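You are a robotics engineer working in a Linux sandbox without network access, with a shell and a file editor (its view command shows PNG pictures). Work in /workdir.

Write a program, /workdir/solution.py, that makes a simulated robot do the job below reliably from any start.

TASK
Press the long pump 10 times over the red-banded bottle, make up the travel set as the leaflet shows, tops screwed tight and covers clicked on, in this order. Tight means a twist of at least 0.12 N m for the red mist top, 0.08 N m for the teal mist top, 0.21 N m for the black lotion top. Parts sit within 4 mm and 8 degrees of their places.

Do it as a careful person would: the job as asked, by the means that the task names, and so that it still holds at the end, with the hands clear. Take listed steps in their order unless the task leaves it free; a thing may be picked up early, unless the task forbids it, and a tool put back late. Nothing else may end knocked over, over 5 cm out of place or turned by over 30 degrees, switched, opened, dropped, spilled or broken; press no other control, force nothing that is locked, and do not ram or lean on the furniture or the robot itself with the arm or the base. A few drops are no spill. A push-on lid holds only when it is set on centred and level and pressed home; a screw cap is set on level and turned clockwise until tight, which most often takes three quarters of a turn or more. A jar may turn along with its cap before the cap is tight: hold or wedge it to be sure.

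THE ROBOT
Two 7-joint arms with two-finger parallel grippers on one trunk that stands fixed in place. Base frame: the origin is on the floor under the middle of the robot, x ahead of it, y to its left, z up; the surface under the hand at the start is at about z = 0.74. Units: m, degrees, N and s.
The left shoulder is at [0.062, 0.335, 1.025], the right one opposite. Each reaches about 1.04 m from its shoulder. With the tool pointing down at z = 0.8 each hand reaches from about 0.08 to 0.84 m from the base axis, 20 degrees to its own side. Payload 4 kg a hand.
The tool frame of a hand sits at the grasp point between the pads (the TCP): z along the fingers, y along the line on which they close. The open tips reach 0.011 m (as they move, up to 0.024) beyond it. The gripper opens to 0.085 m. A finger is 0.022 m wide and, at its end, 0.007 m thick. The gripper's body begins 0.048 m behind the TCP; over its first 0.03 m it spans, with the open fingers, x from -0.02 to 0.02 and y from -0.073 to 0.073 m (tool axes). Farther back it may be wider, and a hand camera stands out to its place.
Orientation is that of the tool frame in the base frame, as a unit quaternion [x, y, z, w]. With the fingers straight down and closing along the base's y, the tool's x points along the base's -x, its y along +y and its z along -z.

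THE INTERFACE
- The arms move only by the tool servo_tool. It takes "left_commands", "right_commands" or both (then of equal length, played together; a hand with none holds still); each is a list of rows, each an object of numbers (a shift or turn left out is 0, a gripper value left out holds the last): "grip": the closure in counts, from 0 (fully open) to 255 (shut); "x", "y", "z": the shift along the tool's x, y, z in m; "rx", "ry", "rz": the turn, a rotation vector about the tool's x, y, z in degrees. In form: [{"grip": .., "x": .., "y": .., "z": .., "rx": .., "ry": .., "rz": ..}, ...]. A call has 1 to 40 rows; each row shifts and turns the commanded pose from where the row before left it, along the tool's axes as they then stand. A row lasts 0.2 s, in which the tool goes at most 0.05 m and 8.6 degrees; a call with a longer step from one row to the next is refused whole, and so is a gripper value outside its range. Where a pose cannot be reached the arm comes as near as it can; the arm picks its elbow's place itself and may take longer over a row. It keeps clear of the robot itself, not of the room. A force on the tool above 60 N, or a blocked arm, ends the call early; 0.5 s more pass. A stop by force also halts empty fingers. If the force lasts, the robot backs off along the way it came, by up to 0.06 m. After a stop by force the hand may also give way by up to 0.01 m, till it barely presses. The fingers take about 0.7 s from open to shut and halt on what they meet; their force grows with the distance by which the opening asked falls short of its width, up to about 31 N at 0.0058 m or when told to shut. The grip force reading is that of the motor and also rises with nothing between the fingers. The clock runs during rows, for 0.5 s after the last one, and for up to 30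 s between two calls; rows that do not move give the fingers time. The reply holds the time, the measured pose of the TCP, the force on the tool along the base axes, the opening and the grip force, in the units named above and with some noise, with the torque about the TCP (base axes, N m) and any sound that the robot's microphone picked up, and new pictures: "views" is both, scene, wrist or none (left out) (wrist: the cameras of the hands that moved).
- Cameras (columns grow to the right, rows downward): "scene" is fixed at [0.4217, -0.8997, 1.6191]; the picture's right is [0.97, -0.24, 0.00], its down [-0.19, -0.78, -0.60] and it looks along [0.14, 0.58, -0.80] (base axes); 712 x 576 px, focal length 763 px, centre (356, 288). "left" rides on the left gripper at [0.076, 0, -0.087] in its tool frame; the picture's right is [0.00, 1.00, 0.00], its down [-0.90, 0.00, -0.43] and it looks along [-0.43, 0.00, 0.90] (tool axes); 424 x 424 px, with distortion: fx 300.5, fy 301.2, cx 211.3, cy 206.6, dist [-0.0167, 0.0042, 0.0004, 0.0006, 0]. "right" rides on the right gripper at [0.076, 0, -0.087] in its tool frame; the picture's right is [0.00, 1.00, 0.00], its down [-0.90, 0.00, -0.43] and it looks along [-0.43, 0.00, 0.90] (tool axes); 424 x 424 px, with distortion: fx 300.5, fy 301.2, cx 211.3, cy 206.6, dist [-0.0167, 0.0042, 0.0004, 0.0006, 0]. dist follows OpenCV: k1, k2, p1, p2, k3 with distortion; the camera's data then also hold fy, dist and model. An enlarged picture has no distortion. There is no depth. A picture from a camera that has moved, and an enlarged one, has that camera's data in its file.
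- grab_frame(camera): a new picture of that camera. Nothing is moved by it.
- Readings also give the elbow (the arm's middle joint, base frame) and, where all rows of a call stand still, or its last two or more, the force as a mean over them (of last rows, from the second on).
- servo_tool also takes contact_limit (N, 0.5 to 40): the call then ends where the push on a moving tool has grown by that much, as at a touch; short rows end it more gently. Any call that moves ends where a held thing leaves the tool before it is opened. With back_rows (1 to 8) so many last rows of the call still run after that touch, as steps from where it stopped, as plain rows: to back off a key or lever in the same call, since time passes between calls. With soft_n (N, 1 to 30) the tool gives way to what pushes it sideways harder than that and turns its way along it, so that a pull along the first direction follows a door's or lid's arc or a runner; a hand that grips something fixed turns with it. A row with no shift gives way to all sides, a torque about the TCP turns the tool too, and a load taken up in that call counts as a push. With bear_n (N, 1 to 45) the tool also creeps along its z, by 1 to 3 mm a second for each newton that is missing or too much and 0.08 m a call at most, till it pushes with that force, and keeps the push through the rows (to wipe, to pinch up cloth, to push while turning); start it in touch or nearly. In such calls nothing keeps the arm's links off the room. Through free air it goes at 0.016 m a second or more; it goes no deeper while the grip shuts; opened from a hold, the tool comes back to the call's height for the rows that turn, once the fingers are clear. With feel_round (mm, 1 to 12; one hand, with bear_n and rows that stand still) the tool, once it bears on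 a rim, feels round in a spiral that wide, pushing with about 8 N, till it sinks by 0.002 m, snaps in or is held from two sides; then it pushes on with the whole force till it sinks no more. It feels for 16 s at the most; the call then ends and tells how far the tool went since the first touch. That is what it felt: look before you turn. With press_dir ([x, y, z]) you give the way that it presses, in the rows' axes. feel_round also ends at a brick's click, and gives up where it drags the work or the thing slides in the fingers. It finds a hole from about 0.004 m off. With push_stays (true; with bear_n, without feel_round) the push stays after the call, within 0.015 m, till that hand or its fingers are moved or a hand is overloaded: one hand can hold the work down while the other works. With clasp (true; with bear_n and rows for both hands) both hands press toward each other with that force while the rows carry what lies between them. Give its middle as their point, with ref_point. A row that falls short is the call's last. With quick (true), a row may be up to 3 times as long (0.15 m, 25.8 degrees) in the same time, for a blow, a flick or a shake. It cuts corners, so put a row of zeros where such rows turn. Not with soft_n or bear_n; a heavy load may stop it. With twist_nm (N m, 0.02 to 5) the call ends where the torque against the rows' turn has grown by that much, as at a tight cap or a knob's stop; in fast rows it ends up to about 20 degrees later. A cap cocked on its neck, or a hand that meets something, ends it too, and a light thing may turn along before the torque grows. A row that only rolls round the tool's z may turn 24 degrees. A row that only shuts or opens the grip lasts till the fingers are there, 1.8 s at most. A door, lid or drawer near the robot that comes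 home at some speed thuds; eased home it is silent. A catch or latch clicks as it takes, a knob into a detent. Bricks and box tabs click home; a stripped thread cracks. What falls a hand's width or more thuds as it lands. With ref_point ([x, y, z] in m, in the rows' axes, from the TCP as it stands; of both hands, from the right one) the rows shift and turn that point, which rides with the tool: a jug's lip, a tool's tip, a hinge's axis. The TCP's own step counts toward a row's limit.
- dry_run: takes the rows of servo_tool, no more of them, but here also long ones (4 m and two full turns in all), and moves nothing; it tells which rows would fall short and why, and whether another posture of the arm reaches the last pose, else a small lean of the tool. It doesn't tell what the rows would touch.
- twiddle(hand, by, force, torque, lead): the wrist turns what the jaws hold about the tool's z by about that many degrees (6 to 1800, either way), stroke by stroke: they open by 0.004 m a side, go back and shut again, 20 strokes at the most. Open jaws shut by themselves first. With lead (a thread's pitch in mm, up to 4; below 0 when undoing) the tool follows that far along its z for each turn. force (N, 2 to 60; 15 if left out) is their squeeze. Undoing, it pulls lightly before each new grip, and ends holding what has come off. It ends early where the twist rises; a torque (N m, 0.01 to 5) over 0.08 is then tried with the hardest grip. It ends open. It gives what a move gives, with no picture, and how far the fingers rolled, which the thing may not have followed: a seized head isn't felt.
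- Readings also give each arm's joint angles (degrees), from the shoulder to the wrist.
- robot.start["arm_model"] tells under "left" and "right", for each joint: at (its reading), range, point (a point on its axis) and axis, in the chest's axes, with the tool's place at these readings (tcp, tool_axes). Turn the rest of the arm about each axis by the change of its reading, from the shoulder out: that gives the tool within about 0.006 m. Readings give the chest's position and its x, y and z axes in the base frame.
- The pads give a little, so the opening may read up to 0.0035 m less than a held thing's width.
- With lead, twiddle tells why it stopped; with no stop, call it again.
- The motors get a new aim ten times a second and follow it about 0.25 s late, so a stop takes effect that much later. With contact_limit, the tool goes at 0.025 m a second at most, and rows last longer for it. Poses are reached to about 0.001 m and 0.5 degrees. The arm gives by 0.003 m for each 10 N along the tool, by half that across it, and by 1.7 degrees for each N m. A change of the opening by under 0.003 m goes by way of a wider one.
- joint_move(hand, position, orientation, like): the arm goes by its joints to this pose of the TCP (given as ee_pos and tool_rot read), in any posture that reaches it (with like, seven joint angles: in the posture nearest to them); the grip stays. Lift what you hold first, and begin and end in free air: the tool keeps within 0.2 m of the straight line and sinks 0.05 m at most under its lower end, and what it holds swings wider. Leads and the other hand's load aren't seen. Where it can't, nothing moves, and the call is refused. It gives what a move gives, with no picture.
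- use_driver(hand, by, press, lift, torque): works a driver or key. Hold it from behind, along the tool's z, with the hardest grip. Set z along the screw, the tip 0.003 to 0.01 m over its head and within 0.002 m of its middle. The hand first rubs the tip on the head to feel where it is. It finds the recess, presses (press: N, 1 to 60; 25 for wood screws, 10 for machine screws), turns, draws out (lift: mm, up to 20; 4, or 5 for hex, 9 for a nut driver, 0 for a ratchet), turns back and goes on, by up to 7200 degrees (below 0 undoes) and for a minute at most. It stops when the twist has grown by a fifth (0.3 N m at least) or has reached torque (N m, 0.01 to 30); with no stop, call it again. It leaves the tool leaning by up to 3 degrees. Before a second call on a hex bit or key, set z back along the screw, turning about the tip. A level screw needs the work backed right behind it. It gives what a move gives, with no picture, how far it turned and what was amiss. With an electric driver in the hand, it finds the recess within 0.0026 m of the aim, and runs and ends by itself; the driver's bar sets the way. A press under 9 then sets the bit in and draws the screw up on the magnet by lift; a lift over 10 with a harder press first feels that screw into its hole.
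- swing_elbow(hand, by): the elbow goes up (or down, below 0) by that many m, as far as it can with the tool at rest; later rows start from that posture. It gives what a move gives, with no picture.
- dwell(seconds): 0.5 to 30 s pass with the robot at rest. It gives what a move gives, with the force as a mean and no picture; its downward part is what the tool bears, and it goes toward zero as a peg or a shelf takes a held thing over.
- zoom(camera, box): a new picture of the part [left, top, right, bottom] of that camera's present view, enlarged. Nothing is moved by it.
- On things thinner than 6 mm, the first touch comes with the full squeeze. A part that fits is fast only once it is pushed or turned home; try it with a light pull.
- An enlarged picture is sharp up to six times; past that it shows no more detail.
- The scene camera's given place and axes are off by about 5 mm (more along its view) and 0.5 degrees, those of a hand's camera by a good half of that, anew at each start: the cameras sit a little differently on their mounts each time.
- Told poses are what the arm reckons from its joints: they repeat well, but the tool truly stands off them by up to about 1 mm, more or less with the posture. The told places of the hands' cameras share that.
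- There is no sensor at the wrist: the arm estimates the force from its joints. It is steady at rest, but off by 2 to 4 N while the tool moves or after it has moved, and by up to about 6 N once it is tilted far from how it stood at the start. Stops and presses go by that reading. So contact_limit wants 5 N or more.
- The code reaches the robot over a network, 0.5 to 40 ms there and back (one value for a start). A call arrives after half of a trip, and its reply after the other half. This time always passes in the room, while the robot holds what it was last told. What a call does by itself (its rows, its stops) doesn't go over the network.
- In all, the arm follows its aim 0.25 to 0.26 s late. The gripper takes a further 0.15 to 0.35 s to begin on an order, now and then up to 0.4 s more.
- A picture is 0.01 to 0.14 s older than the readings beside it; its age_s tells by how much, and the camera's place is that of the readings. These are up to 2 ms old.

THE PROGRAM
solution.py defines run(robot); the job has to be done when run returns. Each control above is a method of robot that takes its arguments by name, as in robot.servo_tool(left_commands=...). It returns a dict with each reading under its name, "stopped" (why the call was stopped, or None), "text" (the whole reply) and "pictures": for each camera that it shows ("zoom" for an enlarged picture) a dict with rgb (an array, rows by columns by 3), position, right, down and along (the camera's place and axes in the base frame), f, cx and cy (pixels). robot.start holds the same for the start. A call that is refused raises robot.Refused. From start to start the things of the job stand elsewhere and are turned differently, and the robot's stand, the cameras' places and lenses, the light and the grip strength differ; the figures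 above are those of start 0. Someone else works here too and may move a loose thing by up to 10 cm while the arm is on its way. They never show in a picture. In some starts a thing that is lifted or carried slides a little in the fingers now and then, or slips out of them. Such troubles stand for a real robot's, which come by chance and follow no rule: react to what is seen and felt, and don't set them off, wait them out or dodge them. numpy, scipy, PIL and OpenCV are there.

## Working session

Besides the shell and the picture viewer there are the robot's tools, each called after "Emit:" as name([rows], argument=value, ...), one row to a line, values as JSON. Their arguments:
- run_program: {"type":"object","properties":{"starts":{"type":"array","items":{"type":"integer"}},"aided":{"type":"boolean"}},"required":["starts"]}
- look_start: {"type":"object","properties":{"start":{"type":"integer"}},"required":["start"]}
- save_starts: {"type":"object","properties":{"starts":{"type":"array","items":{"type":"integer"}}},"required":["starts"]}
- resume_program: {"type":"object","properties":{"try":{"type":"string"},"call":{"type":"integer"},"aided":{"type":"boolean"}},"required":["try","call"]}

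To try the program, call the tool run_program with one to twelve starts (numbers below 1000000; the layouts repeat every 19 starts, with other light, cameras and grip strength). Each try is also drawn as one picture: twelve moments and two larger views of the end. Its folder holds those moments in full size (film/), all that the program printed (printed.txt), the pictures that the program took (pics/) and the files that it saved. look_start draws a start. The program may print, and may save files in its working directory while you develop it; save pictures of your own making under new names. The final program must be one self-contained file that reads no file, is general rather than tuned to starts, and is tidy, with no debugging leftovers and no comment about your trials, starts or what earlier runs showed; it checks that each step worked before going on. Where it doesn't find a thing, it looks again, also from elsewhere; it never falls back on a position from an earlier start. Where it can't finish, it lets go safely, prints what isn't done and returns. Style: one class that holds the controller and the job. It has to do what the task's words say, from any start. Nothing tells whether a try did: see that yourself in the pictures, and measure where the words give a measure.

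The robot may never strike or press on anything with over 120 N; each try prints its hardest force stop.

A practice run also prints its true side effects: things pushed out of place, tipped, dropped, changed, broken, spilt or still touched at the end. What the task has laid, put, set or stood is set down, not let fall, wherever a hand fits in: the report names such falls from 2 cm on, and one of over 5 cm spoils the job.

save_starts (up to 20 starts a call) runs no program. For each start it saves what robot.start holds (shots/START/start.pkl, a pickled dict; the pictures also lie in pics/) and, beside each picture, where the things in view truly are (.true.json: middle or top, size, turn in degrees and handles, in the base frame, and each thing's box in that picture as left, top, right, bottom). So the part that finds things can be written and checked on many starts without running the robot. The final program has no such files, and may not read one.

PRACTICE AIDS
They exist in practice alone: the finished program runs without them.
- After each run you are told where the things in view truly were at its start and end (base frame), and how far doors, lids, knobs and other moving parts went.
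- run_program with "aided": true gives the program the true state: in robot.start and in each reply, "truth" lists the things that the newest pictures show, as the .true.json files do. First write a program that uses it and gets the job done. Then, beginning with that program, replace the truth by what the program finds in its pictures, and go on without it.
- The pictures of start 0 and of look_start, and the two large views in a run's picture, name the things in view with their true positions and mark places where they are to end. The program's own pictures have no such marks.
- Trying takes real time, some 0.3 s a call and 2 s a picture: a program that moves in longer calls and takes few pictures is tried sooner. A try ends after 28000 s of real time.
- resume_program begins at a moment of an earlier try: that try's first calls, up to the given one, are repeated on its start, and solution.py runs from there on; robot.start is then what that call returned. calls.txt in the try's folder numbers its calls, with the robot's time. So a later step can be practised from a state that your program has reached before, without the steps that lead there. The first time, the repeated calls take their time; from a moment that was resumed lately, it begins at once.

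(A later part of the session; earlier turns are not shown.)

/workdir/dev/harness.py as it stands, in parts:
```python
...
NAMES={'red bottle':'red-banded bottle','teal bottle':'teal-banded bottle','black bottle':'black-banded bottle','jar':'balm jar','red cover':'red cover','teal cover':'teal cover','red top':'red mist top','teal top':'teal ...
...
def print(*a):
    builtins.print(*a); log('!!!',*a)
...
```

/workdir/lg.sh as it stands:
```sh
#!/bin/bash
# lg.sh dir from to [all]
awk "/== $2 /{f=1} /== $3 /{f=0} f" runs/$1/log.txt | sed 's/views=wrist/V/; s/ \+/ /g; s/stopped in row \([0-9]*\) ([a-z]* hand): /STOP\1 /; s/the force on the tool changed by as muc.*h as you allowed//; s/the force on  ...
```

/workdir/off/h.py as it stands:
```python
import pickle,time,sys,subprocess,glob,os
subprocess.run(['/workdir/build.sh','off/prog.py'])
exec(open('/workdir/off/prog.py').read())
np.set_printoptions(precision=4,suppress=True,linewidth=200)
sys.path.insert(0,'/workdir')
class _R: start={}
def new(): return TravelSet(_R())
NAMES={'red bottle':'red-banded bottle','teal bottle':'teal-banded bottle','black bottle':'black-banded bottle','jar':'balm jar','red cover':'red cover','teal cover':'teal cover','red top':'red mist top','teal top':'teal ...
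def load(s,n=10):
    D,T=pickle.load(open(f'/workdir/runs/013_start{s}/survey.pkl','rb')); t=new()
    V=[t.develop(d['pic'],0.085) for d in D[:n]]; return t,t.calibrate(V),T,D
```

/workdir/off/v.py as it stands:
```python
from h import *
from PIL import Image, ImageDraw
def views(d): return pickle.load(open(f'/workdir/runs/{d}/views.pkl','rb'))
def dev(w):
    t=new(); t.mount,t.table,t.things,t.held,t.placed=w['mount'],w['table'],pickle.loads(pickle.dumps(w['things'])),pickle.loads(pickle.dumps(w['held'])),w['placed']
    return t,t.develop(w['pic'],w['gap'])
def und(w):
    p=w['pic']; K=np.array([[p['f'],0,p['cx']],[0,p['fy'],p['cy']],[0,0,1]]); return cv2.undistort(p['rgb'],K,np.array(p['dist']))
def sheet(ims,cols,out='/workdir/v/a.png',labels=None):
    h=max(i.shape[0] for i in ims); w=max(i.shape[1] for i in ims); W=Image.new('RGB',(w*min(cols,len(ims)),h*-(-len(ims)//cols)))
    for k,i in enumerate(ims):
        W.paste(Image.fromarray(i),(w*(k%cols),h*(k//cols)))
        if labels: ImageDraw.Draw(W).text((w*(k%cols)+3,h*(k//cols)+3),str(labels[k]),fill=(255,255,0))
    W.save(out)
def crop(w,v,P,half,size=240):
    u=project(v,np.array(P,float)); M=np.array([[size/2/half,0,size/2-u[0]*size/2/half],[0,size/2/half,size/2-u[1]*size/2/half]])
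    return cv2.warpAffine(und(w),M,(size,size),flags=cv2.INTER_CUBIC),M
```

View /workdir/v/a.png

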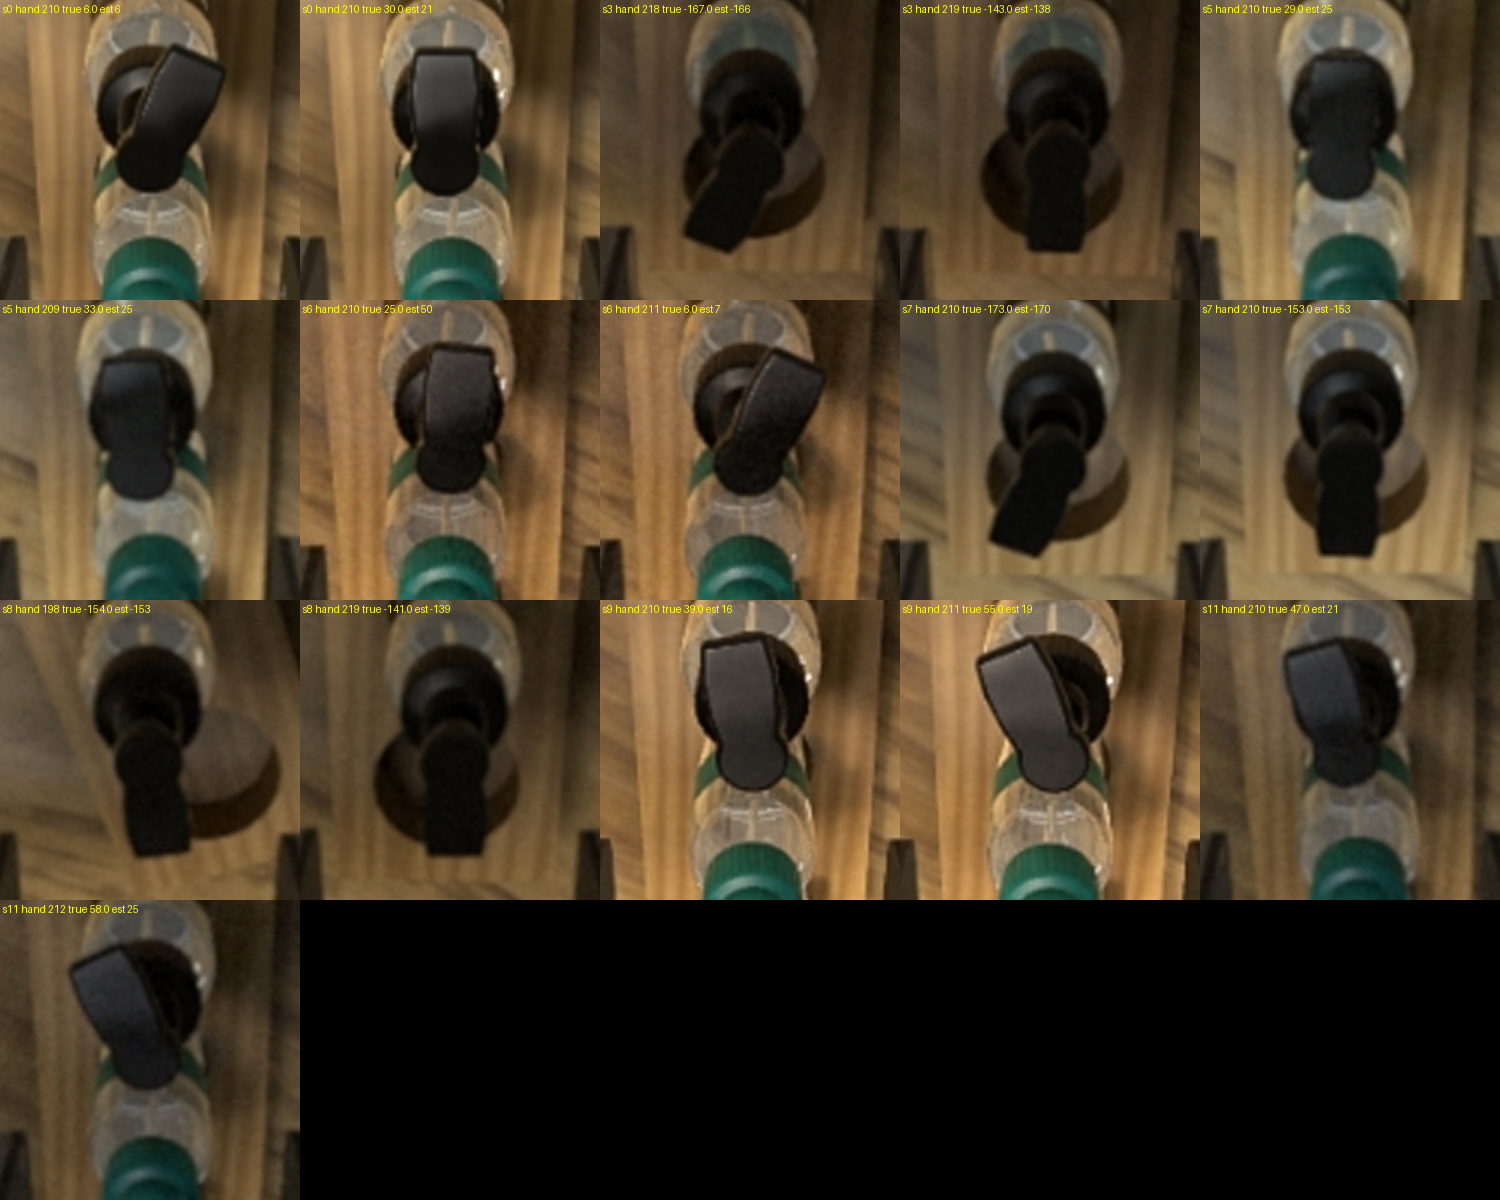

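```bash
cd /workdir && echo S3; W=170 ./lg.sh 021_start3 7 8 all | cut -c1-150 | head -50; echo S9; W=150 ./lg.sh 021_start9 7 8 all | head -64
```

```text
S3
== 7 setting on the red top call 168 clock 263.4
 #170 269.8 r27 [ 0.7199 -0.1888 0.9231] y250.0 p-10.2 F [1.1, -0.4, 0.5] Tz -0.12 g 0.036 
 #171 270.5 r1 V [ 0.72 -0.1887 0.9228] y249.8 p-10.2 F [0.2, 0.1, -0.8] Tz -0.16 g 0.036 
 spot True fit 0.84 red top err [0.6 0.6] tilt 0 z [0.747, 0.84]/0.8205 yaw 179.0/179 (age 0)
 #173 271.3 r1 [ 0.7206 -0.1868 0.9074] y249.8 p-10.2 F [0.9, 0.9, 0.7] Tz -0.05 g 0.036 
 #174 274.2 r12 conta=7 [ 0.7226 -0.1779 0.8485] y250.3 p-10.2 F [0.3, -0.4, 1.4] Tz 0.05 g 0.036 
 #175 274.9 r1 [ 0.7237 -0.1768 0.8481] y249.8 p-9.6 F [0.7, -0.8, 0.6] Tz -0.02 g 0.036 
 #176 275.7 r1 [ 0.7234 -0.1775 0.8483] y249.8 p-9.6 F [-0.1, -1.5, -0.8] Tz -0.07 g 0.036 
 #177 277.0 r1 [ 0.7234 -0.1775 0.8483] y249.8 p-9.6 F [-0.5, -1.1, -0.5] Tz -0.07 g 0.0224 
 #178 277.7 r1 V [ 0.7234 -0.1775 0.8483] y249.8 p-9.6 F [-0.5, -1.1, -0.6] Tz -0.08 g 0.0224 
 #179 279.4 r6 [ 0.724 -0.1779 0.9332] y250.2 p-10.3 F [0.0, -0.8, -0.1] Tz -0.11 g 0.0224 
 #181 283.1 r15 [ 0.6404 -0.3685 0.9548] y238.0 p-9.6 F [-0.9, -0.8, -0.5] Tz -0.15 g 0.0219 
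 #182 283.8 r1 V [ 0.6402 -0.3683 0.9548] y238.0 p-9.6 F [-0.2, 0.1, -1.2] Tz -0.14 g 0.0219 
 load red top err [-1. 1.5] tilt 1 z [0.856, 0.95]/0.9270 yaw 163.0/167 (age 0) slid 0.0 seen [0.7 1.8 0.1]
 sight shift [-1.4 -0.3] fit 0.65 [ 0.6492 -0.3533]
 #184 288.8 l18 [ 0.612 -0.3061 0.8068] y128.3 p-79.8 F [3.9, 5.6, 1.1] Tz -0.99 g 0.0411 
 #185 289.5 l1 [ 0.6211 -0.3162 0.8034] y127.8 p-80.4 F [3.4, 4.8, 1.8] Tz -0.83 g 0.0411 
 #186 290.2 l1 [ 0.6204 -0.3177 0.8034] y127.8 p-80.3 F [3.1, 4.7, 2.3] Tz -0.8 g 0.0411 
 #187 290.9 l1 [ 0.6221 -0.3175 0.8039] y127.8 p-80.4 F [3.6, 5.0, 2.4] Tz -0.86 g 0.0411 
 #188 291.6 l1 [ 0.6209 -0.3174 0.8036] y127.8 p-80.3 F [3.8, 4.6, 2.3] Tz -0.85 g 0.0411 
 #189 293.7 l8 conta=7 [ 0.6421 -0.3441 0.7968] y127.8 p-79.7 F [3.5, 6.2, 1.8] Tz -0.88 g 0.0411 
 #190 294.4 l1 [ 0.6425 -0.3456 0.7978] y128.3 p-80.0 F [2.9, 5.4, 2.1] Tz -0.79 g 0.0411 
 #191 295.1 l1 [ 0.6427 -0.3454 0.7975] y128.3 p-80.0 F [3.3, 5.8, 2.3] Tz -0.87 g 0.0411 
 #192 295.9 l1 [ 0.6431 -0.3441 0.7977] y128.3 p-80.0 F [3.0, 6.7, 1.6] Tz -0.89 g 0.0411 
 #193 296.6 l1 [ 0.6415 -0.345 0.7977] y128.3 p-80.0 F [3.2, 5.2, 1.2] Tz -0.81 g 0.0411 
 #194 297.9 l1 [ 0.6418 -0.3444 0.7983] y128.2 p-79.9 F [2.6, 5.5, 1.6] Tz -0.88 g 0.0308 
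 #196 298.7 r1 [ 0.6402 -0.3695 0.9537] y237.9 p-10.1 F [-0.3, -0.8, -0.8] Tz -0.07 g 0.0219 
 #197 299.4 r1 V [ 0.6403 -0.3694 0.9537] y238.0 p-10.0 F [-0.5, -0.1, -0.7] Tz -0.1 g 0.0219 
 load red top err [0.1 0.6] tilt 1 z [0.855, 0.949]/0.9259 yaw 163.0/167 (age 0) slid 0.0 seen [0.7 1.8 0.1]
 sight shift [2.4 1.4] fit 0.65 [ 0.6516 -0.3519]
 #198 300.2 r1 [ 0.649 -0.3545 0.9538] y237.9 p-10.1 F [0.1, -0.3, -0.3] Tz -0.13 g 0.0219 
 #199 304.1 r17 conta=7 [ 0.6497 -0.3542 0.8708] y237.9 p-10.1 F [0.1, -0.3, 0.2] Tz 0.09 g 0.0219 
 ~ IN HAND red mist top [ 0.1 -0.5 -4.5] [0.651, -0.353, 0.821] yaw 163.0 tilt 0
 #200 304.8 r1 [ 0.6498 -0.3543 0.871 ] y238.5 p-10.1 F [-0.6, -0.2, 0.9] Tz 0.01 g 0.0219 
 #201 306.5 r5 conta=6 [ 0.6503 -0.3552 0.8603] y238.5 p-9.9 F [-1.3, -0.7, 1.4] Tz -0.04 g 0.0219 STOP5 
 lower left 0.0013 red top err [0.2 1.6] tilt 0 z [0.764, 0.858]/0.8325 yaw 163.0/168 (age 0)
 #202 307.2 r1 [ 0.6504 -0.3552 0.8603] y238.5 p-9.9 F [-1.6, -0.7, 3.6] Tz -0.01 g 0.0219 
 cpu 1.1
S9
== 7 setting on the red top call 172 clock 265.7
 #174 268.6 r9 [ 0.6817 -0.2027 0.9212] y280.0 p-10.0 F [0.7, -0.8, 0.2] Tz 0.01 g 0.036 
 #175 269.3 r1 V [ 0.6814 -0.2025 0.9216] y279.9 p-10.0 F [0.3, 0.4, -0.2] Tz 0.01 g 0.036 
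 spot True fit 0.76 red top err [ 1.1 -1.2] tilt 0 z [0.747, 0.84]/0.8207 yaw -169.0/-168 (age 0)
 #177 270.1 r1 [ 0.6802 -0.2029 0.9077] y279.9 p-10.0 F [1.7, 0.1, -0.1] Tz -0.03 g 0.036 
 #178 273.2 r13 conta=7 [ 0.6782 -0.1929 0.8483] y279.9 p-9.8 F [2.8, 0.2, 0.4] Tz -0.02 g 0.036 
 #179 273.9 r1 [ 0.6786 -0.1919 0.8486] y279.9 p-9.8 F [1.9, -1.6, 0.7] Tz -0.12 g 0.036 
 #180 275.3 r1 [ 0.6787 -0.192 0.8486] y279.9 p-10.0 F [1.9, -0.3, 0.1] Tz -0.17 g 0.0228 
 #181 276.0 r1 V [ 0.6787 -0.192 0.8486] y279.9 p-10.0 F [2.0, -0.4, 0.7] Tz -0.15 g 0.0228 
 #182 277.8 r6 [ 0.6787 -0.1929 0.9338] y280.0 p-10.2 F [0.7, -0.1, -1.3] Tz -0.18 g 0.0228 
 #184 282.4 r19 [ 0.3551 -0.3917 0.9549] y230.3 p-9.8 F [1.8, -0.5, -1.2] Tz 0.03 g 0.0228 
 #185 283.1 r1 V [ 0.3558 -0.3923 0.9547] y230.3 p-9.8 F [1.0, -1.7, 0.4] Tz -0.13 g 0.0228 
 load red top err [-0.5 -1.1] tilt 0 z [0.853, 0.946]/0.9268 yaw 141.0/142 (age 0) slid 0.0 seen [0.8 1.1 0.1]
 sight shift [0.2 0.8] fit 0.68 [ 0.3665 -0.3761]
 #187 288.1 l18 [ 0.3344 -0.3232 0.8079] y119.8 p-79.9 F [-2.1, -3.0, -1.3] Tz 0.26 g 0.0412 
 #188 288.8 l1 [ 0.3441 -0.3366 0.8033] y120.2 p-80.2 F [-1.4, -1.2, -2.2] Tz 0.11 g 0.0412 
 #189 290.8 l7 conta=7 [ 0.3608 -0.367 0.7979] y119.9 p-79.7 F [-0.5, -1.1, -1.4] Tz -0.1 g 0.0412 
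 ~ teal-banded bottle [0.407, -0.352, 0.791]→[0.41, -0.353, 0.792] yaw -163.0 tilt 4
 #190 291.5 l1 [ 0.3607 -0.3668 0.7978] y119.9 p-79.7 F [0.4, -0.3, -1.0] Tz -0.21 g 0.0412 
 #191 292.8 l1 [ 0.3608 -0.3667 0.7977] y119.9 p-80.0 F [-0.8, -0.6, -1.9] Tz 0.01 g 0.03 
 #193 293.7 r1 [ 0.3549 -0.3895 0.9546] y230.3 p-9.8 F [0.9, 1.0, -2.3] Tz -0.22 g 0.0228 
 #194 294.4 r1 V [ 0.3549 -0.3895 0.9546] y230.3 p-9.8 F [1.1, 0.8, -2.5] Tz -0.23 g 0.0228 
 load red top err [-0.4 -1.3] tilt 0 z [0.853, 0.946]/0.9267 yaw 142.0/142 (age 0) slid 0.0 seen [0.8 1.1 0.1]
 sight shift [0.1 0.1] fit 0.84 [ 0.3666 -0.376 ]
 #195 295.2 r1 [ 0.3646 -0.3782 0.9537] y230.2 p-10.3 F [-0.3, -1.4, -1.1] Tz 0.03 g 0.0228 
 #196 299.1 r17 conta=7 [ 0.3644 -0.3789 0.8712] y230.1 p-10.2 F [0.7, 0.0, 1.4] Tz -0.01 g 0.0228 
 #197 299.8 r1 [ 0.365 -0.378 0.8711] y230.3 p-9.6 F [-0.7, -1.2, -1.1] Tz -0.17 g 0.0228 
 #198 301.1 r5 conta=6 [ 0.3651 -0.3781 0.8656] y230.3 p-9.9 F [0.2, 0.2, -0.6] Tz -0.06 g 0.0228 STOP4 
 lower left 0.0063 red top err [-0.1 -0.9] tilt 1 z [0.763, 0.857]/0.8377 yaw 141.0/142 (age 0)
 #199 301.8 r1 [ 0.3649 -0.3783 0.8627] y230.3 p-9.9 F [0.4, -0.3, 0.8] Tz 0.03 g 0.0228 
 #200 304.3 r10 [ 0.3638 -0.3783 0.8656] y230.2 p-10.1 F [1.8, -0.1, -0.8] Tz -0.05 g 0.0228 
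 #201 306.9 r10 [ 0.3658 -0.3774 0.8659] y230.0 p-9.9 F [0.7, -0.4, -0.9] Tz -0.02 g 0.0228 
 #202 309.4 r10 [ 0.3628 -0.3787 0.8658] y230.6 p-10.1 F [0.5, -0.2, -0.3] Tz 0.01 g 0.0228 
 #203 312.0 r10 [ 0.3667 -0.3783 0.8658] y230.1 p-9.9 F [0.0, 0.2, 0.0] Tz -0.08 g 0.0228 
 #204 314.5 r10 [ 0.3641 -0.3758 0.8657] y230.3 p-10.2 F [0.3, -0.1, 0.0] Tz -0.19 g 0.0228 
 #205 317.1 r10 [ 0.3628 -0.3804 0.8659] y230.1 p-9.9 F [-0.3, 1.6, 0.8] Tz -0.22 g 0.0228 
 #206 319.6 r10 [ 0.3674 -0.3793 0.8657] y230.1 p-9.9 F [-0.4, 0.7, 2.9] Tz -0.08 g 0.0228 
 #207 322.1 r10 [ 0.3654 -0.3757 0.8658] y230.6 p-9.9 F [0.8, -0.8, 3.3] Tz -0.07 g 0.0228 
 #208 324.6 r10 [ 0.3617 -0.3774 0.8656] y229.9 p-10.4 F [1.5, 1.6, 3.0] Tz 0.0 g 0.0228 
 #209 327.1 r10 [ 0.364 -0.3806 0.8657] y230.5 p-10.0 F [1.0, 1.1, 2.2] Tz -0.2 g 0.0228 
 felt in 10
 #210 328.2 r3 conta=8 [ 0.364 -0.3805 0.8655] y230.8 p-10.1 F [1.2, 0.3, 0.4] Tz -0.03 g 0.0228 STOP3 
 lower left 0.0062 red top err [-0.2 -2.2] tilt 1 z [0.763, 0.858]/0.8376 yaw 142.0/142 (age 0)
 cpu 1.1
!!! setting on the red top: the red top did not go in
 #211 330.4 r8 [ 0.3636 -0.3808 0.9455] y230.6 p-9.9 F [-0.4, -1.1, -1.4] Tz -0.23 g 0.0228 
 #212 331.5 l1 [ 0.3606 -0.3668 0.7978] y119.9 p-80.0 F [0.1, 0.4, -1.3] Tz -0.28 g 0.042 
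 #213 333.0 l4 [ 0.3341 -0.32 0.8074] y119.9 p-80.0 F [-1.4, -0.6, -3.4] Tz -0.07 g 0.042 
 ~ teal-banded bottle [0.41, -0.352, 0.792]→[0.406, -0.352, 0.791] yaw -172.0 tilt 0
== 7 setting on the red top call 213 clock 333.0
 #215 333.8 r1 [ 0.356 -0.3889 0.9543] y230.1 p-9.8 F [1.7, 0.2, -1.4] Tz -0.09 g 0.0228 
 #216 334.5 r1 V [ 0.3561 -0.3886 0.9541] y230.1 p-9.8 F [1.4, 0.4, -0.9] Tz -0.17 g 0.0228 
 load red top err [-0.1 -1.5] tilt 1 z [0.852, 0.946]/0.9262 yaw 141.0/142 (age 0) slid 0.0 seen [0.8 1.1 0.1]
 sight shift [-0.3 -0.3] fit 0.78 [ 0.3663 -0.3763]
 #218 335.4 l1 [ 0.3355 -0.3243 0.8061] y119.8 p-80.0 F [-1.4, -0.6, -3.2] Tz -0.05 g 0.042 
 #219 336.1 l1 [ 0.3437 -0.3366 0.8035] y120.3 p-80.0 F [0.4, 0.3, -3.0] Tz -0.38 g 0.042 
 #220 338.2 l8 conta=7 [ 0.3607 -0.367 0.7979] y119.8 p-79.9 F [-0.8, 0.0, -2.5] Tz -0.04 g 0.042 
 ~ teal-banded bottle [0.406, -0.352, 0.791]→[0.41, -0.352, 0.792] yaw -165.0 tilt 5
 #221 338.9 l1 [ 0.3606 -0.3669 0.7981] y119.8 p-79.9 F [-1.4, -0.1, -2.3] Tz 0.04 g 0.042 
 #222 340.1 l1 [ 0.3605 -0.3669 0.7972] y119.8 p-79.9 F [-1.0, -0.4, -1.7] Tz 0.0 g 0.03 
 ~ teal-banded bottle [0.41, -0.352, 0.792]→[0.406, -0.353, 0.791] yaw -165.0 tilt 0
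 #224 340.9 r1 [ 0.3541 -0.3905 0.9542] y229.5 p-10.4 F [1.8, 1.3, -0.7] Tz -0.14 g 0.0228 
 #225 341.6 r1 V [ 0.3541 -0.3904 0.954 ] y229.6 p-10.4 F [0.9, 1.6, -0.8] Tz -0.09 g 0.0228 
 load red top err [ 0.1 -2.1] tilt 1 z [0.852, 0.946]/0.9261 yaw 141.0/141 (age 0) slid 0.0 seen [0.8 1.1 0.1]
```

```bash
cd /workdir && export PYTHONPATH=$PYTHONPATH:off OMP_NUM_THREADS=1 && cat > off/q.py <<'E'
from v import *
ims=[];lab=[]
for s,title in ((9,'setting on the red top'),(10,'setting on the red top'),(6,'setting on the black top')):
    W=[w for w in views(f'021_start{s}') if w['title']==title and w['held']]
    for w in W[1:5]:
        tint=title.split()[-2]
        t,v=dev(w); b=t.things[tint+' bottle']
        T=w['truth']; B=T.get(NAMES[tint+' bottle']); C=T.get('bamboo caddy',{}); P=T.get(NAMES[tint+' top'],{})
        print(s,w['n'],'bottle',B and (B['centre'],B.get('tilt')),'est',b['place'],'caddy',C.get('centre'),C.get('yaw'),C.get('tilt'),'top',P.get('centre'),P.get('tilt'),t.things[tint+' top']['place'])
        im,M=crop(w,v,np.r_[b['place'],b['base']+0.07],90,360)
        ims.append(im); lab.append('s%d #%d'%(s,w['n']))
sheet(ims,4,labels=lab)
print(B)
E
python3 off/q.py; W=150 ./lg.sh 021_start10 7 8 | head -30;  W=150 ./lg.sh 021_start6 11 12 | head -30
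```

```text
9 185 bottle ([0.366, -0.375, 0.791], 0) est [ 0.3663 -0.377 ] caddy [0.43, -0.34, 0.755] 30.0 0 top [0.358, -0.389, 0.9] 0 [ 0.3575 -0.3901]
9 194 bottle ([0.366, -0.376, 0.792], 0) est [ 0.3665 -0.3761] caddy [0.43, -0.34, 0.755] 30.0 0 top [0.357, -0.386, 0.9] 0 [ 0.3566 -0.3873]
9 216 bottle ([0.366, -0.376, 0.791], 0) est [ 0.3666 -0.376 ] caddy [0.43, -0.339, 0.755] 30.0 0 top [0.358, -0.385, 0.899] 1 [ 0.3579 -0.3865]
9 225 bottle ([0.366, -0.376, 0.792], 0) est [ 0.3663 -0.3763] caddy [0.43, -0.339, 0.755] 30.0 0 top [0.356, -0.386, 0.899] 1 [ 0.3561 -0.3881]
10 204 bottle ([0.365, -0.335, 0.791], 0) est [ 0.365  -0.3371] caddy [0.43, -0.3, 0.755] 30.0 0 top [0.356, -0.35, 0.898] 0 [ 0.3559 -0.3503]
10 213 bottle ([0.363, -0.337, 0.792], 1) est [ 0.3645 -0.336 ] caddy [0.43, -0.3, 0.755] 30.0 0 top [0.355, -0.346, 0.899] 0 [ 0.3551 -0.3469]
10 235 bottle ([0.363, -0.337, 0.791], 0) est [ 0.3624 -0.3375] caddy [0.429, -0.3, 0.755] 30.0 0 top [0.353, -0.349, 0.9] 0 [ 0.3532 -0.3491]
10 244 bottle ([0.362, -0.338, 0.792], 0) est [ 0.3629 -0.3372] caddy [0.428, -0.301, 0.755] 30.0 0 top [0.353, -0.349, 0.9] 0 [ 0.3532 -0.349 ]
6 367 bottle ([0.463, -0.335, 0.791], 0) est [ 0.4628 -0.336 ] caddy [0.446, -0.347, 0.755] 31.0 0 top [0.454, -0.346, 0.898] 1 [ 0.4536 -0.3472]
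6 377 bottle ([0.462, -0.335, 0.792], 0) est [ 0.4619 -0.3353] caddy [0.446, -0.347, 0.755] 31.0 0 top [0.452, -0.345, 0.898] 1 [ 0.4519 -0.3465]
6 399 bottle ([0.462, -0.336, 0.791], 0) est [ 0.4613 -0.3358] caddy [0.445, -0.347, 0.755] 31.0 0 top [0.452, -0.346, 0.898] 1 [ 0.4514 -0.3482]
6 408 bottle ([0.462, -0.336, 0.792], 1) est [ 0.461  -0.3365] caddy [0.445, -0.347, 0.755] 31.0 0 top [0.452, -0.346, 0.898] 1 [ 0.4511 -0.3469]
{'name': 'black-banded bottle', 'centre': [0.462, -0.336, 0.792], 'size': [0.031, 0.031, 0.091], 'yaw': -15.0, 'tilt': 1, 'foot_top_z': [0.746, 0.837]}
== 7 setting on the red top call 190 clock 302.0
 spot True fit 0.86 red top err [-0.1 -0.8] tilt 0 z [0.747, 0.84]/0.8212 yaw -174.0/-174 (age 0)
 #196 310.7 r12 conta=7 [ 0.7012 -0.1384 0.8507] y259.7 p-10.3 F [1.6, -0.9, 1.0] Tz -0.06 g 0.036 
 load red top err [-0.1 -0.3] tilt 0 z [0.852, 0.945]/0.9255 yaw 155.0/156 (age 0) slid 0.0 seen [ 0.8 -0.5 0.1]
 sight shift [-0.5 1.1] fit 0.78 [ 0.3645 -0.336 ]
 #208 327.9 l7 conta=7 [ 0.3593 -0.326 0.7983] y120.1 p-79.7 F [-4.8, -1.4, 1.9] Tz 0.73 g 0.0413 
 load red top err [ 0.1 -0.9] tilt 0 z [0.853, 0.946]/0.9267 yaw 155.0/156 (age 0) slid 0.0 seen [ 0.8 -0.5 0.1]
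 sight shift [-2.1 -1.6] fit 0.80 [ 0.3624 -0.3375]
 #215 336.1 r17 conta=7 [ 0.3606 -0.34 0.8715] y230.1 p-10.3 F [-0.8, 0.7, 2.3] Tz -0.02 g 0.022 
 #217 338.1 r5 conta=6 [ 0.3604 -0.3399 0.8652] y230.1 p-9.8 F [-0.7, -0.4, 2.6] Tz -0.08 g 0.022 STOP4 
 lower left 0.0058 red top err [ 0.5 -0.3] tilt 0 z [0.764, 0.857]/0.8377 yaw 155.0/156 (age 0)
 felt in 10
 #229 365.3 r3 conta=8 [ 0.3595 -0.3419 0.8652] y229.9 p-9.9 F [-0.7, 2.6, 1.0] Tz -0.23 g 0.022 STOP2 
 lower left 0.0058 red top err [ 0.6 -0.3] tilt 0 z [0.764, 0.857]/0.8377 yaw 155.0/156 (age 0)
 cpu 1.1
!!! setting on the red top: the red top did not go in
== 7 setting on the red top call 232 clock 370.3
 load red top err [ 0.2 -0.1] tilt 0 z [0.853, 0.947]/0.9272 yaw 155.0/156 (age 0) slid 0.0 seen [ 0.8 -0.5 0.1]
 sight shift [0.6 0.3] fit 0.71 [ 0.3629 -0.3372]
 #239 375.5 l7 conta=7 [ 0.3579 -0.3271 0.799 ] y119.7 p-80.3 F [-5.0, -1.1, 1.0] Tz 0.7 g 0.042 
 load red top err [ 0.2 -0. ] tilt 0 z [0.853, 0.947]/0.9272 yaw 155.0/156 (age 0) slid 0.0 seen [ 0.8 -0.5 0.1]
 sight shift [-1.5 -0.9] fit 0.77 [ 0.3615 -0.3382]
 #246 384.1 r17 conta=7 [ 0.359 -0.3404 0.8696] y229.7 p-10.2 F [0.5, 0.4, 4.1] Tz -0.04 g 0.022 
 ~ IN HAND red mist top [-1.1 -0.4 -3.3] [0.36, -0.338, 0.818] yaw 155.0 tilt 1
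 #248 386.7 r5 conta=6 [ 0.3596 -0.3406 0.856 ] y229.7 p-10.0 F [-0.3, 1.0, 6.0] Tz 0.0 g 0.022 STOP5 
 lower left -0.0034 red top err [ 0.8 -0. ] tilt 0 z [0.757, 0.851]/0.8285 yaw 155.0/156 (age 0)
 cpu 0.4
== 11 setting on the black top call 345 clock 539.2
 spot False fit 0.17 black top err [-1.7 -1.7] tilt 0 z [0.747, 0.838]/0.8205 yaw 168.0/169 (age 0)
 spot True fit 0.71 black top err [-1.4 -1.4] tilt 0 z [0.747, 0.838]/0.8205 yaw 168.0/169 (age 0)
 #360 559.0 r13 conta=7 [ 0.7346 -0.2051 0.8483] y168.9 p-10.0 F [0.0, 0.8, 2.4] Tz 0.03 g 0.0357 
 load black top err [-0.4 -1.2] tilt 1 z [0.852, 0.944]/0.9259 yaw -150.0/-130 (age 0) slid 0.0 seen [-0. 0. -0.]
 sight shift [-0.8 0.7] fit 0.58 [ 0.4619 -0.3353]
 #371 572.8 l7 conta=7 [ 0.4569 -0.3259 0.7976] y120.0 p-80.0 F [0.4, 1.3, 0.7] Tz 0.03 g 0.0415 
 load black top err [-0.1 -1.5] tilt 1 z [0.852, 0.944]/0.9256 yaw -150.0/-130 (age 0) slid 0.0 seen [-0. 0. -0.]
 sight shift [-0.6 -0.5] fit 0.61 [ 0.4613 -0.3358]
 #379 582.2 r17 conta=7 [ 0.4603 -0.3373 0.8704] y229.9 p-10.0 F [-0.5, -0.9, 1.8] Tz 0.07 g 0.0223 
 #381 584.2 r5 conta=6 [ 0.4595 -0.3374 0.8661] y230.0 p-10.1 F [-0.2, 0.0, 1.1] Tz 0.1 g 0.0223 STOP4 
 lower left 0.0062 black top err [-0.5 -1.3] tilt 1 z [0.764, 0.856]/0.8374 yaw -150.0/-130 (age 0)
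 felt in 10
 #393 611.3 r3 conta=8 [ 0.4581 -0.3406 0.866 ] y229.8 p-10.6 F [0.4, 0.8, 2.6] Tz -0.14 g 0.0223 STOP2 
 lower left 0.0061 black top err [-0.8 -1.2] tilt 1 z [0.763, 0.856]/0.8374 yaw -150.0/-130 (age 0)
 cpu 2.1
!!! setting on the black top: the black top did not go in
== 11 setting on the black top call 396 clock 616.0
 load black top err [-0.6 -2.2] tilt 1 z [0.852, 0.945]/0.9260 yaw -150.0/-130 (age 0) slid 0.0 seen [-0. 0. -0.]
 sight shift [-0.4 -0.7] fit 0.63 [ 0.461 -0.3365]
 #403 621.5 l8 conta=7 [ 0.456 -0.326 0.7969] y120.0 p-80.2 F [0.2, 1.8, 1.2] Tz -0.1 g 0.0415 
 ~ teal-banded bottle [0.42, -0.363, 0.792]→[0.423, -0.361, 0.791] yaw 76.0 tilt 0
 ~ teal mist top [0.419, -0.364, 0.8]→[0.423, -0.361, 0.799] yaw -13.0 tilt 0
 load black top err [-0.9 -0.9] tilt 1 z [0.852, 0.945]/0.9260 yaw -150.0/-130 (age 0) slid 0.0 seen [-0. 0. -0.]
 sight shift [-0.7 -0.4] fit 0.58 [ 0.4603 -0.3369]
 #410 630.7 r17 conta=7 [ 0.4566 -0.3392 0.872 ] y229.8 p-10.1 F [0.4, 0.2, 0.6] Tz 0.08 g 0.0223 
 #412 633.0 r5 conta=6 [ 0.459 -0.339 0.8597] y229.7 p-9.9 F [0.2, -0.6, 1.1] Tz 0.21 g 0.0223 STOP5 
 lower left -0.0002 black top err [-0.1 -1. ] tilt 0 z [0.757, 0.849]/0.8310 yaw -149.0/-130 (age 0)
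 cpu 0.7
```

View /workdir/v/a.png

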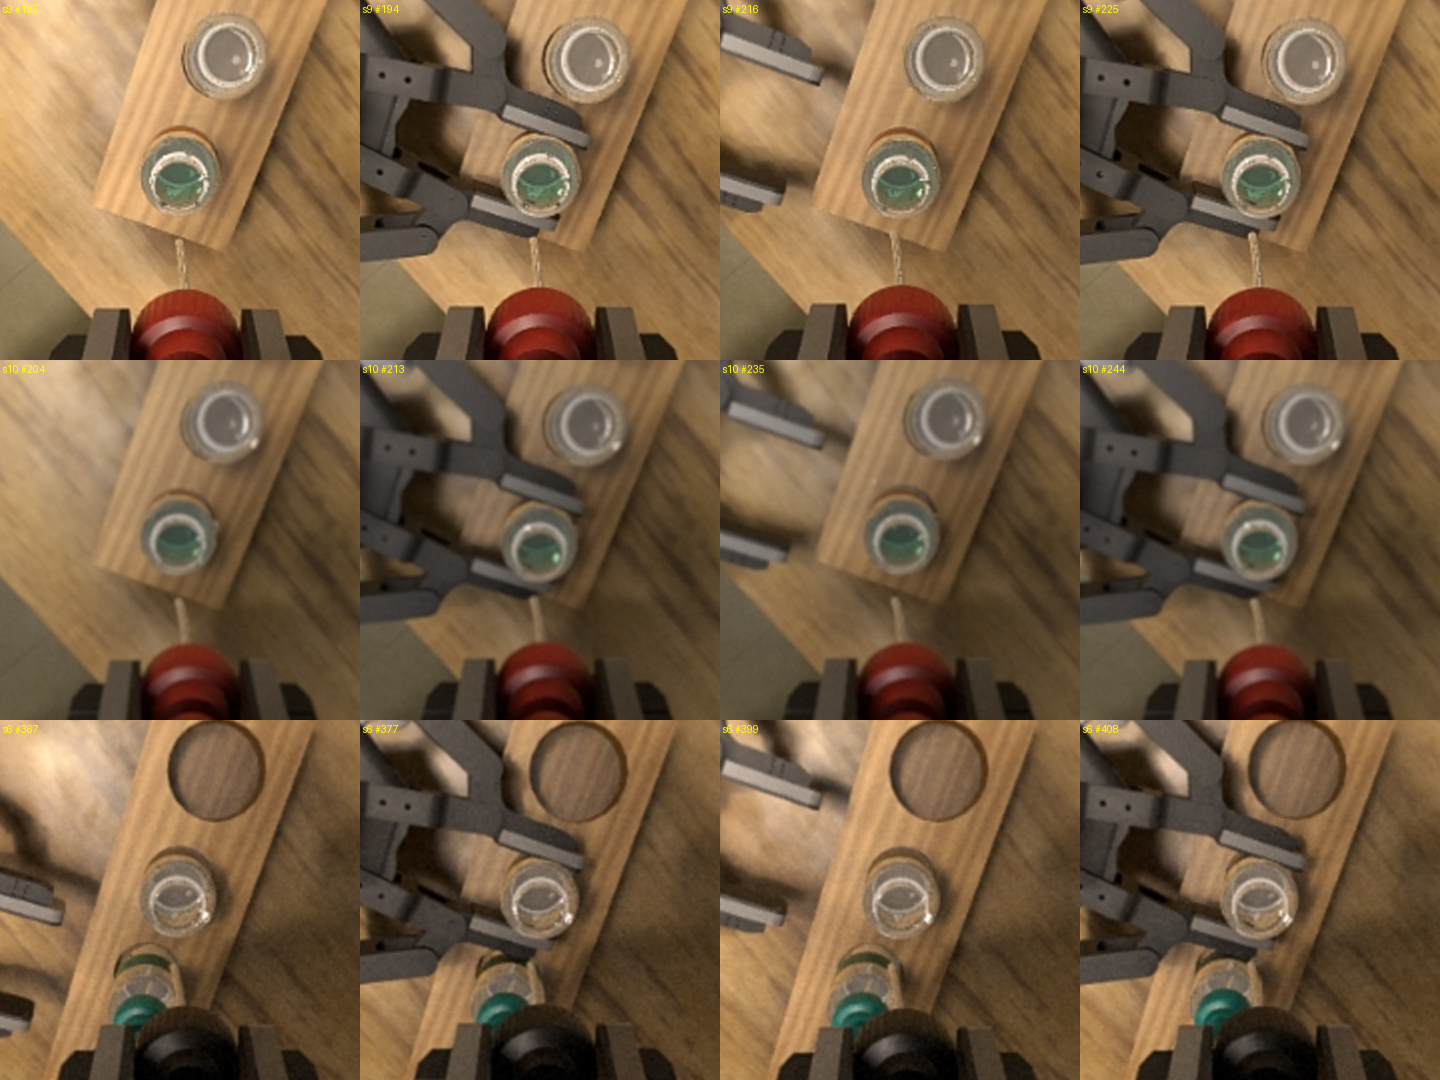

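```bash
cd /workdir && W=170 ./lg.sh 021_start6 3 4 | head -30; echo; W=150 ./lg.sh 021_start4 1 2 all | sed -n '1,200p' | cut -c1-130 | awk 'NR<48 || NR>64'
```

```text
== 3 the red bottle call 112 clock 174.6
 spot True fit 0.21 red bottle err [-1.6 -0.6] tilt 0 z [0.74, 0.831]/0.7405 yaw -76.0/20 (age 0)
 #118 188.6 r13 conta=7 [ 0.7075 -0.4929 0.8128] y320.0 p40.1 F [-0.1, -0.1, 0.4] Tz 0.04 g 0.0477 
 load red bottle err [-0.7 0.4] tilt 1 z [0.821, 0.912]/0.8215 yaw -116.0/-20 (age 0) slid 0.0 seen [ 0. 0. -0.]
 sight shift [0.1 0.1] fit 0.97 [ 0.3845 -0.3792]
 #129 204.2 r10 conta=7 [ 0.3834 -0.374 0.8485] y280.1 p40.0 F [-1.2, 1.0, 1.6] Tz 0.23 g 0.0307 
 #131 206.3 r9 conta=6 [ 0.3839 -0.3735 0.8382] y280.0 p39.9 F [-0.4, 0.8, 0.1] Tz 0.03 g 0.0307 STOP4 
 lower left 0.0190 red bottle err [0.2 0.8] tilt 1 z [0.765, 0.857]/0.7656 yaw -116.0/-20 (age 0)
 felt in 10
 #143 233.2 r7 conta=8 [ 0.3827 -0.3774 0.8386] y280.0 p40.1 F [-0.9, 1.2, 0.8] Tz 0.11 g 0.0307 STOP3 
 lower left 0.0194 red bottle err [-0.1 0.5] tilt 1 z [0.765, 0.857]/0.7660 yaw -117.0/-20 (age 0)
 cpu 1.1
!!! the red bottle: the red bottle did not go in
== 3 the red bottle call 144 clock 234.2
 load red bottle err [-0.1 0.2] tilt 1 z [0.821, 0.913]/0.8219 yaw -117.0/-20 (age 0) slid 0.0 seen [ 0. 0. -0.]
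 sight shift [-1.4 -4.4] fit 0.97 [ 0.383 -0.3836]
 #149 240.2 r10 conta=7 [ 0.3824 -0.3785 0.8475] y279.9 p40.1 F [-0.9, 1.0, 0.0] Tz 0.06 g 0.0307 
 #151 242.4 r9 conta=6 [ 0.3823 -0.378 0.8388] y279.9 p40.0 F [-1.6, -0.3, 1.5] Tz 0.18 g 0.0307 STOP5 
 lower left 0.0196 red bottle err [0.2 1.1] tilt 1 z [0.765, 0.857]/0.7662 yaw -117.0/-20 (age 0)
 felt in 3
 #156 252.5 r6 conta=8 [ 0.3803 -0.3797 0.819 ] y280.1 p39.9 F [0.2, 1.3, 1.9] Tz 0.1 g 0.0307 STOP6 
 lower left -0.0002 red bottle err [-1. 1.4] tilt 1 z [0.746, 0.837]/0.7464 yaw -117.0/-20 (age 0)
 released red bottle err [1. 2.4] tilt 0 z [0.746, 0.837]/0.7465 yaw -117.0/-20 (age 0)
 cpu 0.2

== 1 filling the red bottle call 24 clock 34.6
 #26 68.4 r27 [ 0.7123 -0.5943 1.0909] y141.5 p-29.6 F [-0.4, -0.2, -1.0] Tz -0.09 g 0.0852 
 #27 69.1 r1 V [ 0.7116 -0.5943 1.0908] y141.5 p-29.8 F [0.0, -0.7, -1.4] Tz -0.02 g 0.0852 
 #29 70.7 r4 [ 0.7197 -0.6376 1.0615] y171.6 p-22.3 F [1.5, -1.0, -0.9] Tz 0.07 g 0.0852 
 #30 71.4 r1 V [ 0.7197 -0.6373 1.0615] y171.5 p-22.3 F [1.6, -0.8, -1.0] Tz 0.06 g 0.0852 
 spot True fit 0.41 pump err [-0.7 -0.3] tilt 0 z [0.74, 0.898]/0.7412 yaw -158.0/0 (age 0)
 spout ((112.0), (0.5274251029107317)) 111.03751102542182
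 #32 76.7 r21 [ 0.654 -0.4961 0.8596] y279.7 p50.2 F [-1.7, -0.5, 1.3] Tz 0.28 g 0.0472 
 #33 77.4 r1 V [ 0.6542 -0.4956 0.8598] y279.7 p50.1 F [-1.7, -0.1, 1.3] Tz 0.23 g 0.0472 
 spot True fit 0.52 red bottle err [-1.1 0.5] tilt 0 z [0.74, 0.831]/0.7412 yaw -178.0/0 (age 0)
 #35 78.3 r1 [ 0.6556 -0.5066 0.8502] y280.1 p50.1 F [-1.7, 0.5, -0.1] Tz 0.24 g 0.0472 
 #36 81.4 r13 conta=7 [ 0.6641 -0.554 0.8118] y280.1 p49.8 F [-0.7, 0.7, -0.9] Tz 0.11 g 0.0472 
 #37 82.2 r1 [ 0.6641 -0.552 0.812 ] y280.1 p49.8 F [-0.7, 0.7, -1.0] Tz -0.02 g 0.0472 
 #38 82.9 r1 [ 0.6632 -0.5531 0.8118] y280.2 p49.8 F [-0.6, 0.5, -1.3] Tz -0.05 g 0.0472 
 #39 83.6 r1 [ 0.6643 -0.5523 0.8117] y280.1 p49.8 F [-1.0, 0.7, -1.2] Tz 0.1 g 0.0472 
 #40 84.9 r1 [ 0.6642 -0.5524 0.8116] y280.1 p49.8 F [-0.4, 0.4, -0.8] Tz 0.0 g 0.0304 
 #41 85.6 r1 V [ 0.6642 -0.5524 0.8116] y280.1 p49.8 F [-0.5, 0.5, -0.9] Tz 0.01 g 0.0304 
 #42 86.6 r2 [ 0.6634 -0.5529 0.8273] y279.6 p50.1 F [-1.1, 0.1, -1.2] Tz 0.04 g 0.0304 
 #44 88.8 r8 [ 0.7525 -0.5833 0.8254] y290.3 p49.9 F [-1.5, 0.5, -1.3] Tz 0.19 g 0.0304 
 #45 89.5 r1 [ 0.7523 -0.5835 0.8269] y289.7 p50.1 F [-1.8, -0.3, -1.5] Tz 0.2 g 0.0304 
 #46 91.6 r6 conta=6 [ 0.7521 -0.5842 0.8117] y290.0 p50.3 F [-2.0, 1.0, 0.3] Tz 0.21 g 0.0304 STOP6 
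 lower left 0.0002 red bottle err [0.6 0.6] tilt 1 z [0.74, 0.831]/0.7414 yaw -169.0/10 (age 0)
 #47 92.9 r1 [ 0.7518 -0.5842 0.8115] y289.9 p49.8 F [-1.2, 0.3, -0.1] Tz 0.21 g 0.0472 
 #48 94.2 r4 [ 0.7326 -0.5332 0.8571] y290.0 p49.8 F [-1.4, -0.8, -0.9] Tz 0.05 g 0.0476 
 released red bottle err [1.6 0.6] tilt 0 z [0.74, 0.831]/0.7412 yaw -169.0/10 (age 0)
 #49 95.0 r1 V [ 0.7335 -0.5335 0.8566] y289.9 p49.8 F [-1.5, -0.2, -1.0] Tz 0.23 g 0.0476 
 spot True fit 0.43 red bottle err [-0.8 0.1] tilt 0 z [0.74, 0.831]/0.7412 yaw -169.0/10 (age 0)
 #51 101.7 r29 [ 0.7117 -0.5952 1.0913] y141.4 p-29.8 F [0.4, 0.0, -1.3] Tz -0.1 g 0.0852 
 #52 102.4 r1 V [ 0.7115 -0.5949 1.0912] y141.6 p-30.1 F [0.7, -0.7, -1.5] Tz -0.03 g 0.0852 
 #54 103.9 r4 [ 0.6899 -0.6332 1.0887] y171.7 p-32.1 F [0.9, 0.4, -1.3] Tz -0.07 g 0.0852 
 #55 104.6 r1 V [ 0.6889 -0.6343 1.0882] y171.4 p-32.0 F [0.9, -0.3, -1.9] Tz 0.0 g 0.0852 
 spot True fit 0.47 pump err [-0.6 0.5] tilt 0 z [0.74, 0.898]/0.7412 yaw -158.0/112 (age 0)
 spout ((113.0), (0.5047144309651914)) 111.03751102542182
 #57 106.4 r3 [ 0.7732 -0.6457 1.0056] y170.0 p-34.9 F [-0.3, -0.8, -1.5] Tz 0.11 g 0.0 
 #58 107.2 r1 [ 0.7726 -0.6454 0.9833] y170.0 p-34.9 F [-0.5, -0.5, -2.5] Tz 0.13 g 0.0 
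 #59 108.8 r5 [ 0.7742 -0.6461 0.9572] y169.9 p-36.3 F [-2.3, 0.2, 15.7] Tz 0.22 g 0.0 
 #60 109.5 r1 [ 0.7741 -0.6462 0.9553] y169.9 p-36.4 F [-1.9, 0.4, 17.2] Tz 0.24 g 0.0 
 #61 110.2 r1 [ 0.7748 -0.6464 0.9535] y169.9 p-36.6 F [-2.3, 1.0, 19.1] Tz 0.1 g 0.0 
 #62 110.9 r1 [ 0.7752 -0.6464 0.9534] y170.0 p-36.9 F [-3.2, 1.2, 22.4] Tz 0.06 g 0.0 
 #63 112.5 r5 [ 0.7736 -0.6461 0.9844] y169.9 p-35.0 F [0.6, -1.6, -0.3] Tz 0.05 g 0.0 
 #64 113.2 r1 [ 0.7727 -0.6454 0.9822] y169.9 p-35.0 F [0.8, -1.5, -0.2] Tz 0.11 g 0.0 
 #65 114.7 r5 [ 0.776 -0.6463 0.9538] y170.0 p-37.0 F [-3.8, 1.0, 22.2] Tz 0.25 g 0.0 
 #66 116.2 r5 [ 0.7751 -0.6467 0.9822] y169.9 p-35.0 F [1.4, -1.1, -1.6] Tz 0.09 g 0.0 
 #67 117.1 r1 [ 0.7724 -0.6458 0.9837] y170.1 p-35.0 F [1.2, -0.2, -2.1] Tz -0.01 g 0.0 
 #68 118.6 r5 [ 0.7757 -0.6466 0.9539] y169.8 p-37.0 F [-3.1, 1.0, 22.8] Tz 0.19 g 0.0 
 #69 120.1 r5 [ 0.7743 -0.6462 0.9827] y169.9 p-35.0 F [0.0, -1.8, -1.7] Tz 0.08 g 0.0 
 #70 120.8 r1 [ 0.7725 -0.6456 0.9835] y169.9 p-35.2 F [-0.4, -1.2, -1.3] Tz 0.08 g 0.0 
 #88 143.5 r1 [ 0.7719 -0.6462 0.9826] y170.0 p-35.2 F [0.0, 0.0, 0.1] Tz -0.04 g 0.0 
 #89 145.0 r5 [ 0.7752 -0.6467 0.9537] y170.0 p-37.0 F [-3.5, 0.6, 23.3] Tz 0.17 g 0.0 
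 #90 146.5 r5 [ 0.7739 -0.6467 0.9827] y170.1 p-35.1 F [1.1, -2.1, -0.9] Tz 0.03 g 0.0 
 #91 147.2 r1 [ 0.773 -0.6452 1.0048] y169.6 p-35.0 F [-0.6, -2.0, -1.1] Tz 0.28 g 0.0 
 cpu 2.1
```

```bash
cd /workdir && printf 'def run(robot):\n    robot.dwell(seconds=1)\n' > solution.py
```

```text
(no output)
```

Emit:
resume_program(try="021_start4", call=91)

```text
start 4: the program ran to its end; ended at 149 s after 1 calls; force stops 0; side effects: none; picture: runs/022_start4/film.png
truly, at the start (base frame, m): long pump middle [0.773, -0.634, 0.94], slid to -0.0 (shut 0.0, open 0.02); red-banded bottle middle [0.666, -0.559, 0.785], turned -178.0 degrees; bamboo caddy middle [0.58, -0.372, 0.755], turned -141.0 degrees; teal-banded bottle middle [0.588, -0.581, 0.785], turned 97.0 degrees; black-banded bottle middle [0.803, -0.462, 0.785], turned -35.0 degrees; balm jar middle [0.784, -0.334, 0.762], turned 177.0 degrees; red mist top middle [0.75, -0.187, 0.794], turned -176.0 degrees; red cover middle [0.63, -0.196, 0.754], turned 4.0 degrees; teal mist top middle [0.753, -0.235, 0.794], turned -176.0 degrees; teal cover middle [0.646, -0.129, 0.754], turned 4.0 degrees; black lotion top middle [0.747, -0.139, 0.793], turned -176.0 degrees
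truly, at the end (base frame, m): long pump middle [0.774, -0.635, 0.94], slid to -0.0 (shut 0.0, open 0.02); red-banded bottle middle [0.753, -0.59, 0.785], turned -167.0 degrees; bamboo caddy middle [0.58, -0.372, 0.755], turned -141.0 degrees; teal-banded bottle middle [0.588, -0.581, 0.785], turned 97.0 degrees; black-banded bottle middle [0.803, -0.462, 0.785], turned -35.0 degrees; balm jar middle [0.784, -0.334, 0.762], turned 177.0 degrees; red mist top middle [0.75, -0.187, 0.794], turned -176.0 degrees; red cover middle [0.63, -0.196, 0.754], turned 4.0 degrees; teal mist top middle [0.753, -0.235, 0.794], turned -176.0 degrees; teal cover middle [0.646, -0.129, 0.754], turned 4.0 degrees; black lotion top middle [0.747, -0.139, 0.793], turned -176.0 degrees; long-spouted pump top middle [0.779, -0.648, 0.829], turned -159.0 degrees; round sanitiser bottle middle [0.779, -0.648, 0.819], turned -159.0 degrees; travel set leaflet middle [0.969, -0.436, 0.873], turned -91.0 degrees; teal mist button middle [0.753, -0.235, 0.851], slid to -0.0 (shut 0.0, open 0.005)
truly, parts that move: long pump slides from 0 (shut) to 20 (open) mm: -0 at the start, -0 to 20 on the way, -0 at the end; teal mist button slides from 0 (shut) to 5 (open) mm: -0 at the start, -0 to -0 on the way, -0 at the end; red mist button slides from 0 (shut) to 5 (open) mm: -0 at the start, -0 to -0 on the way, -0 at the end; black lotion pump slides from 0 (shut) to 6 (open) mm: -0 at the start, -0 to -0 on the way, -0 at the end
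```

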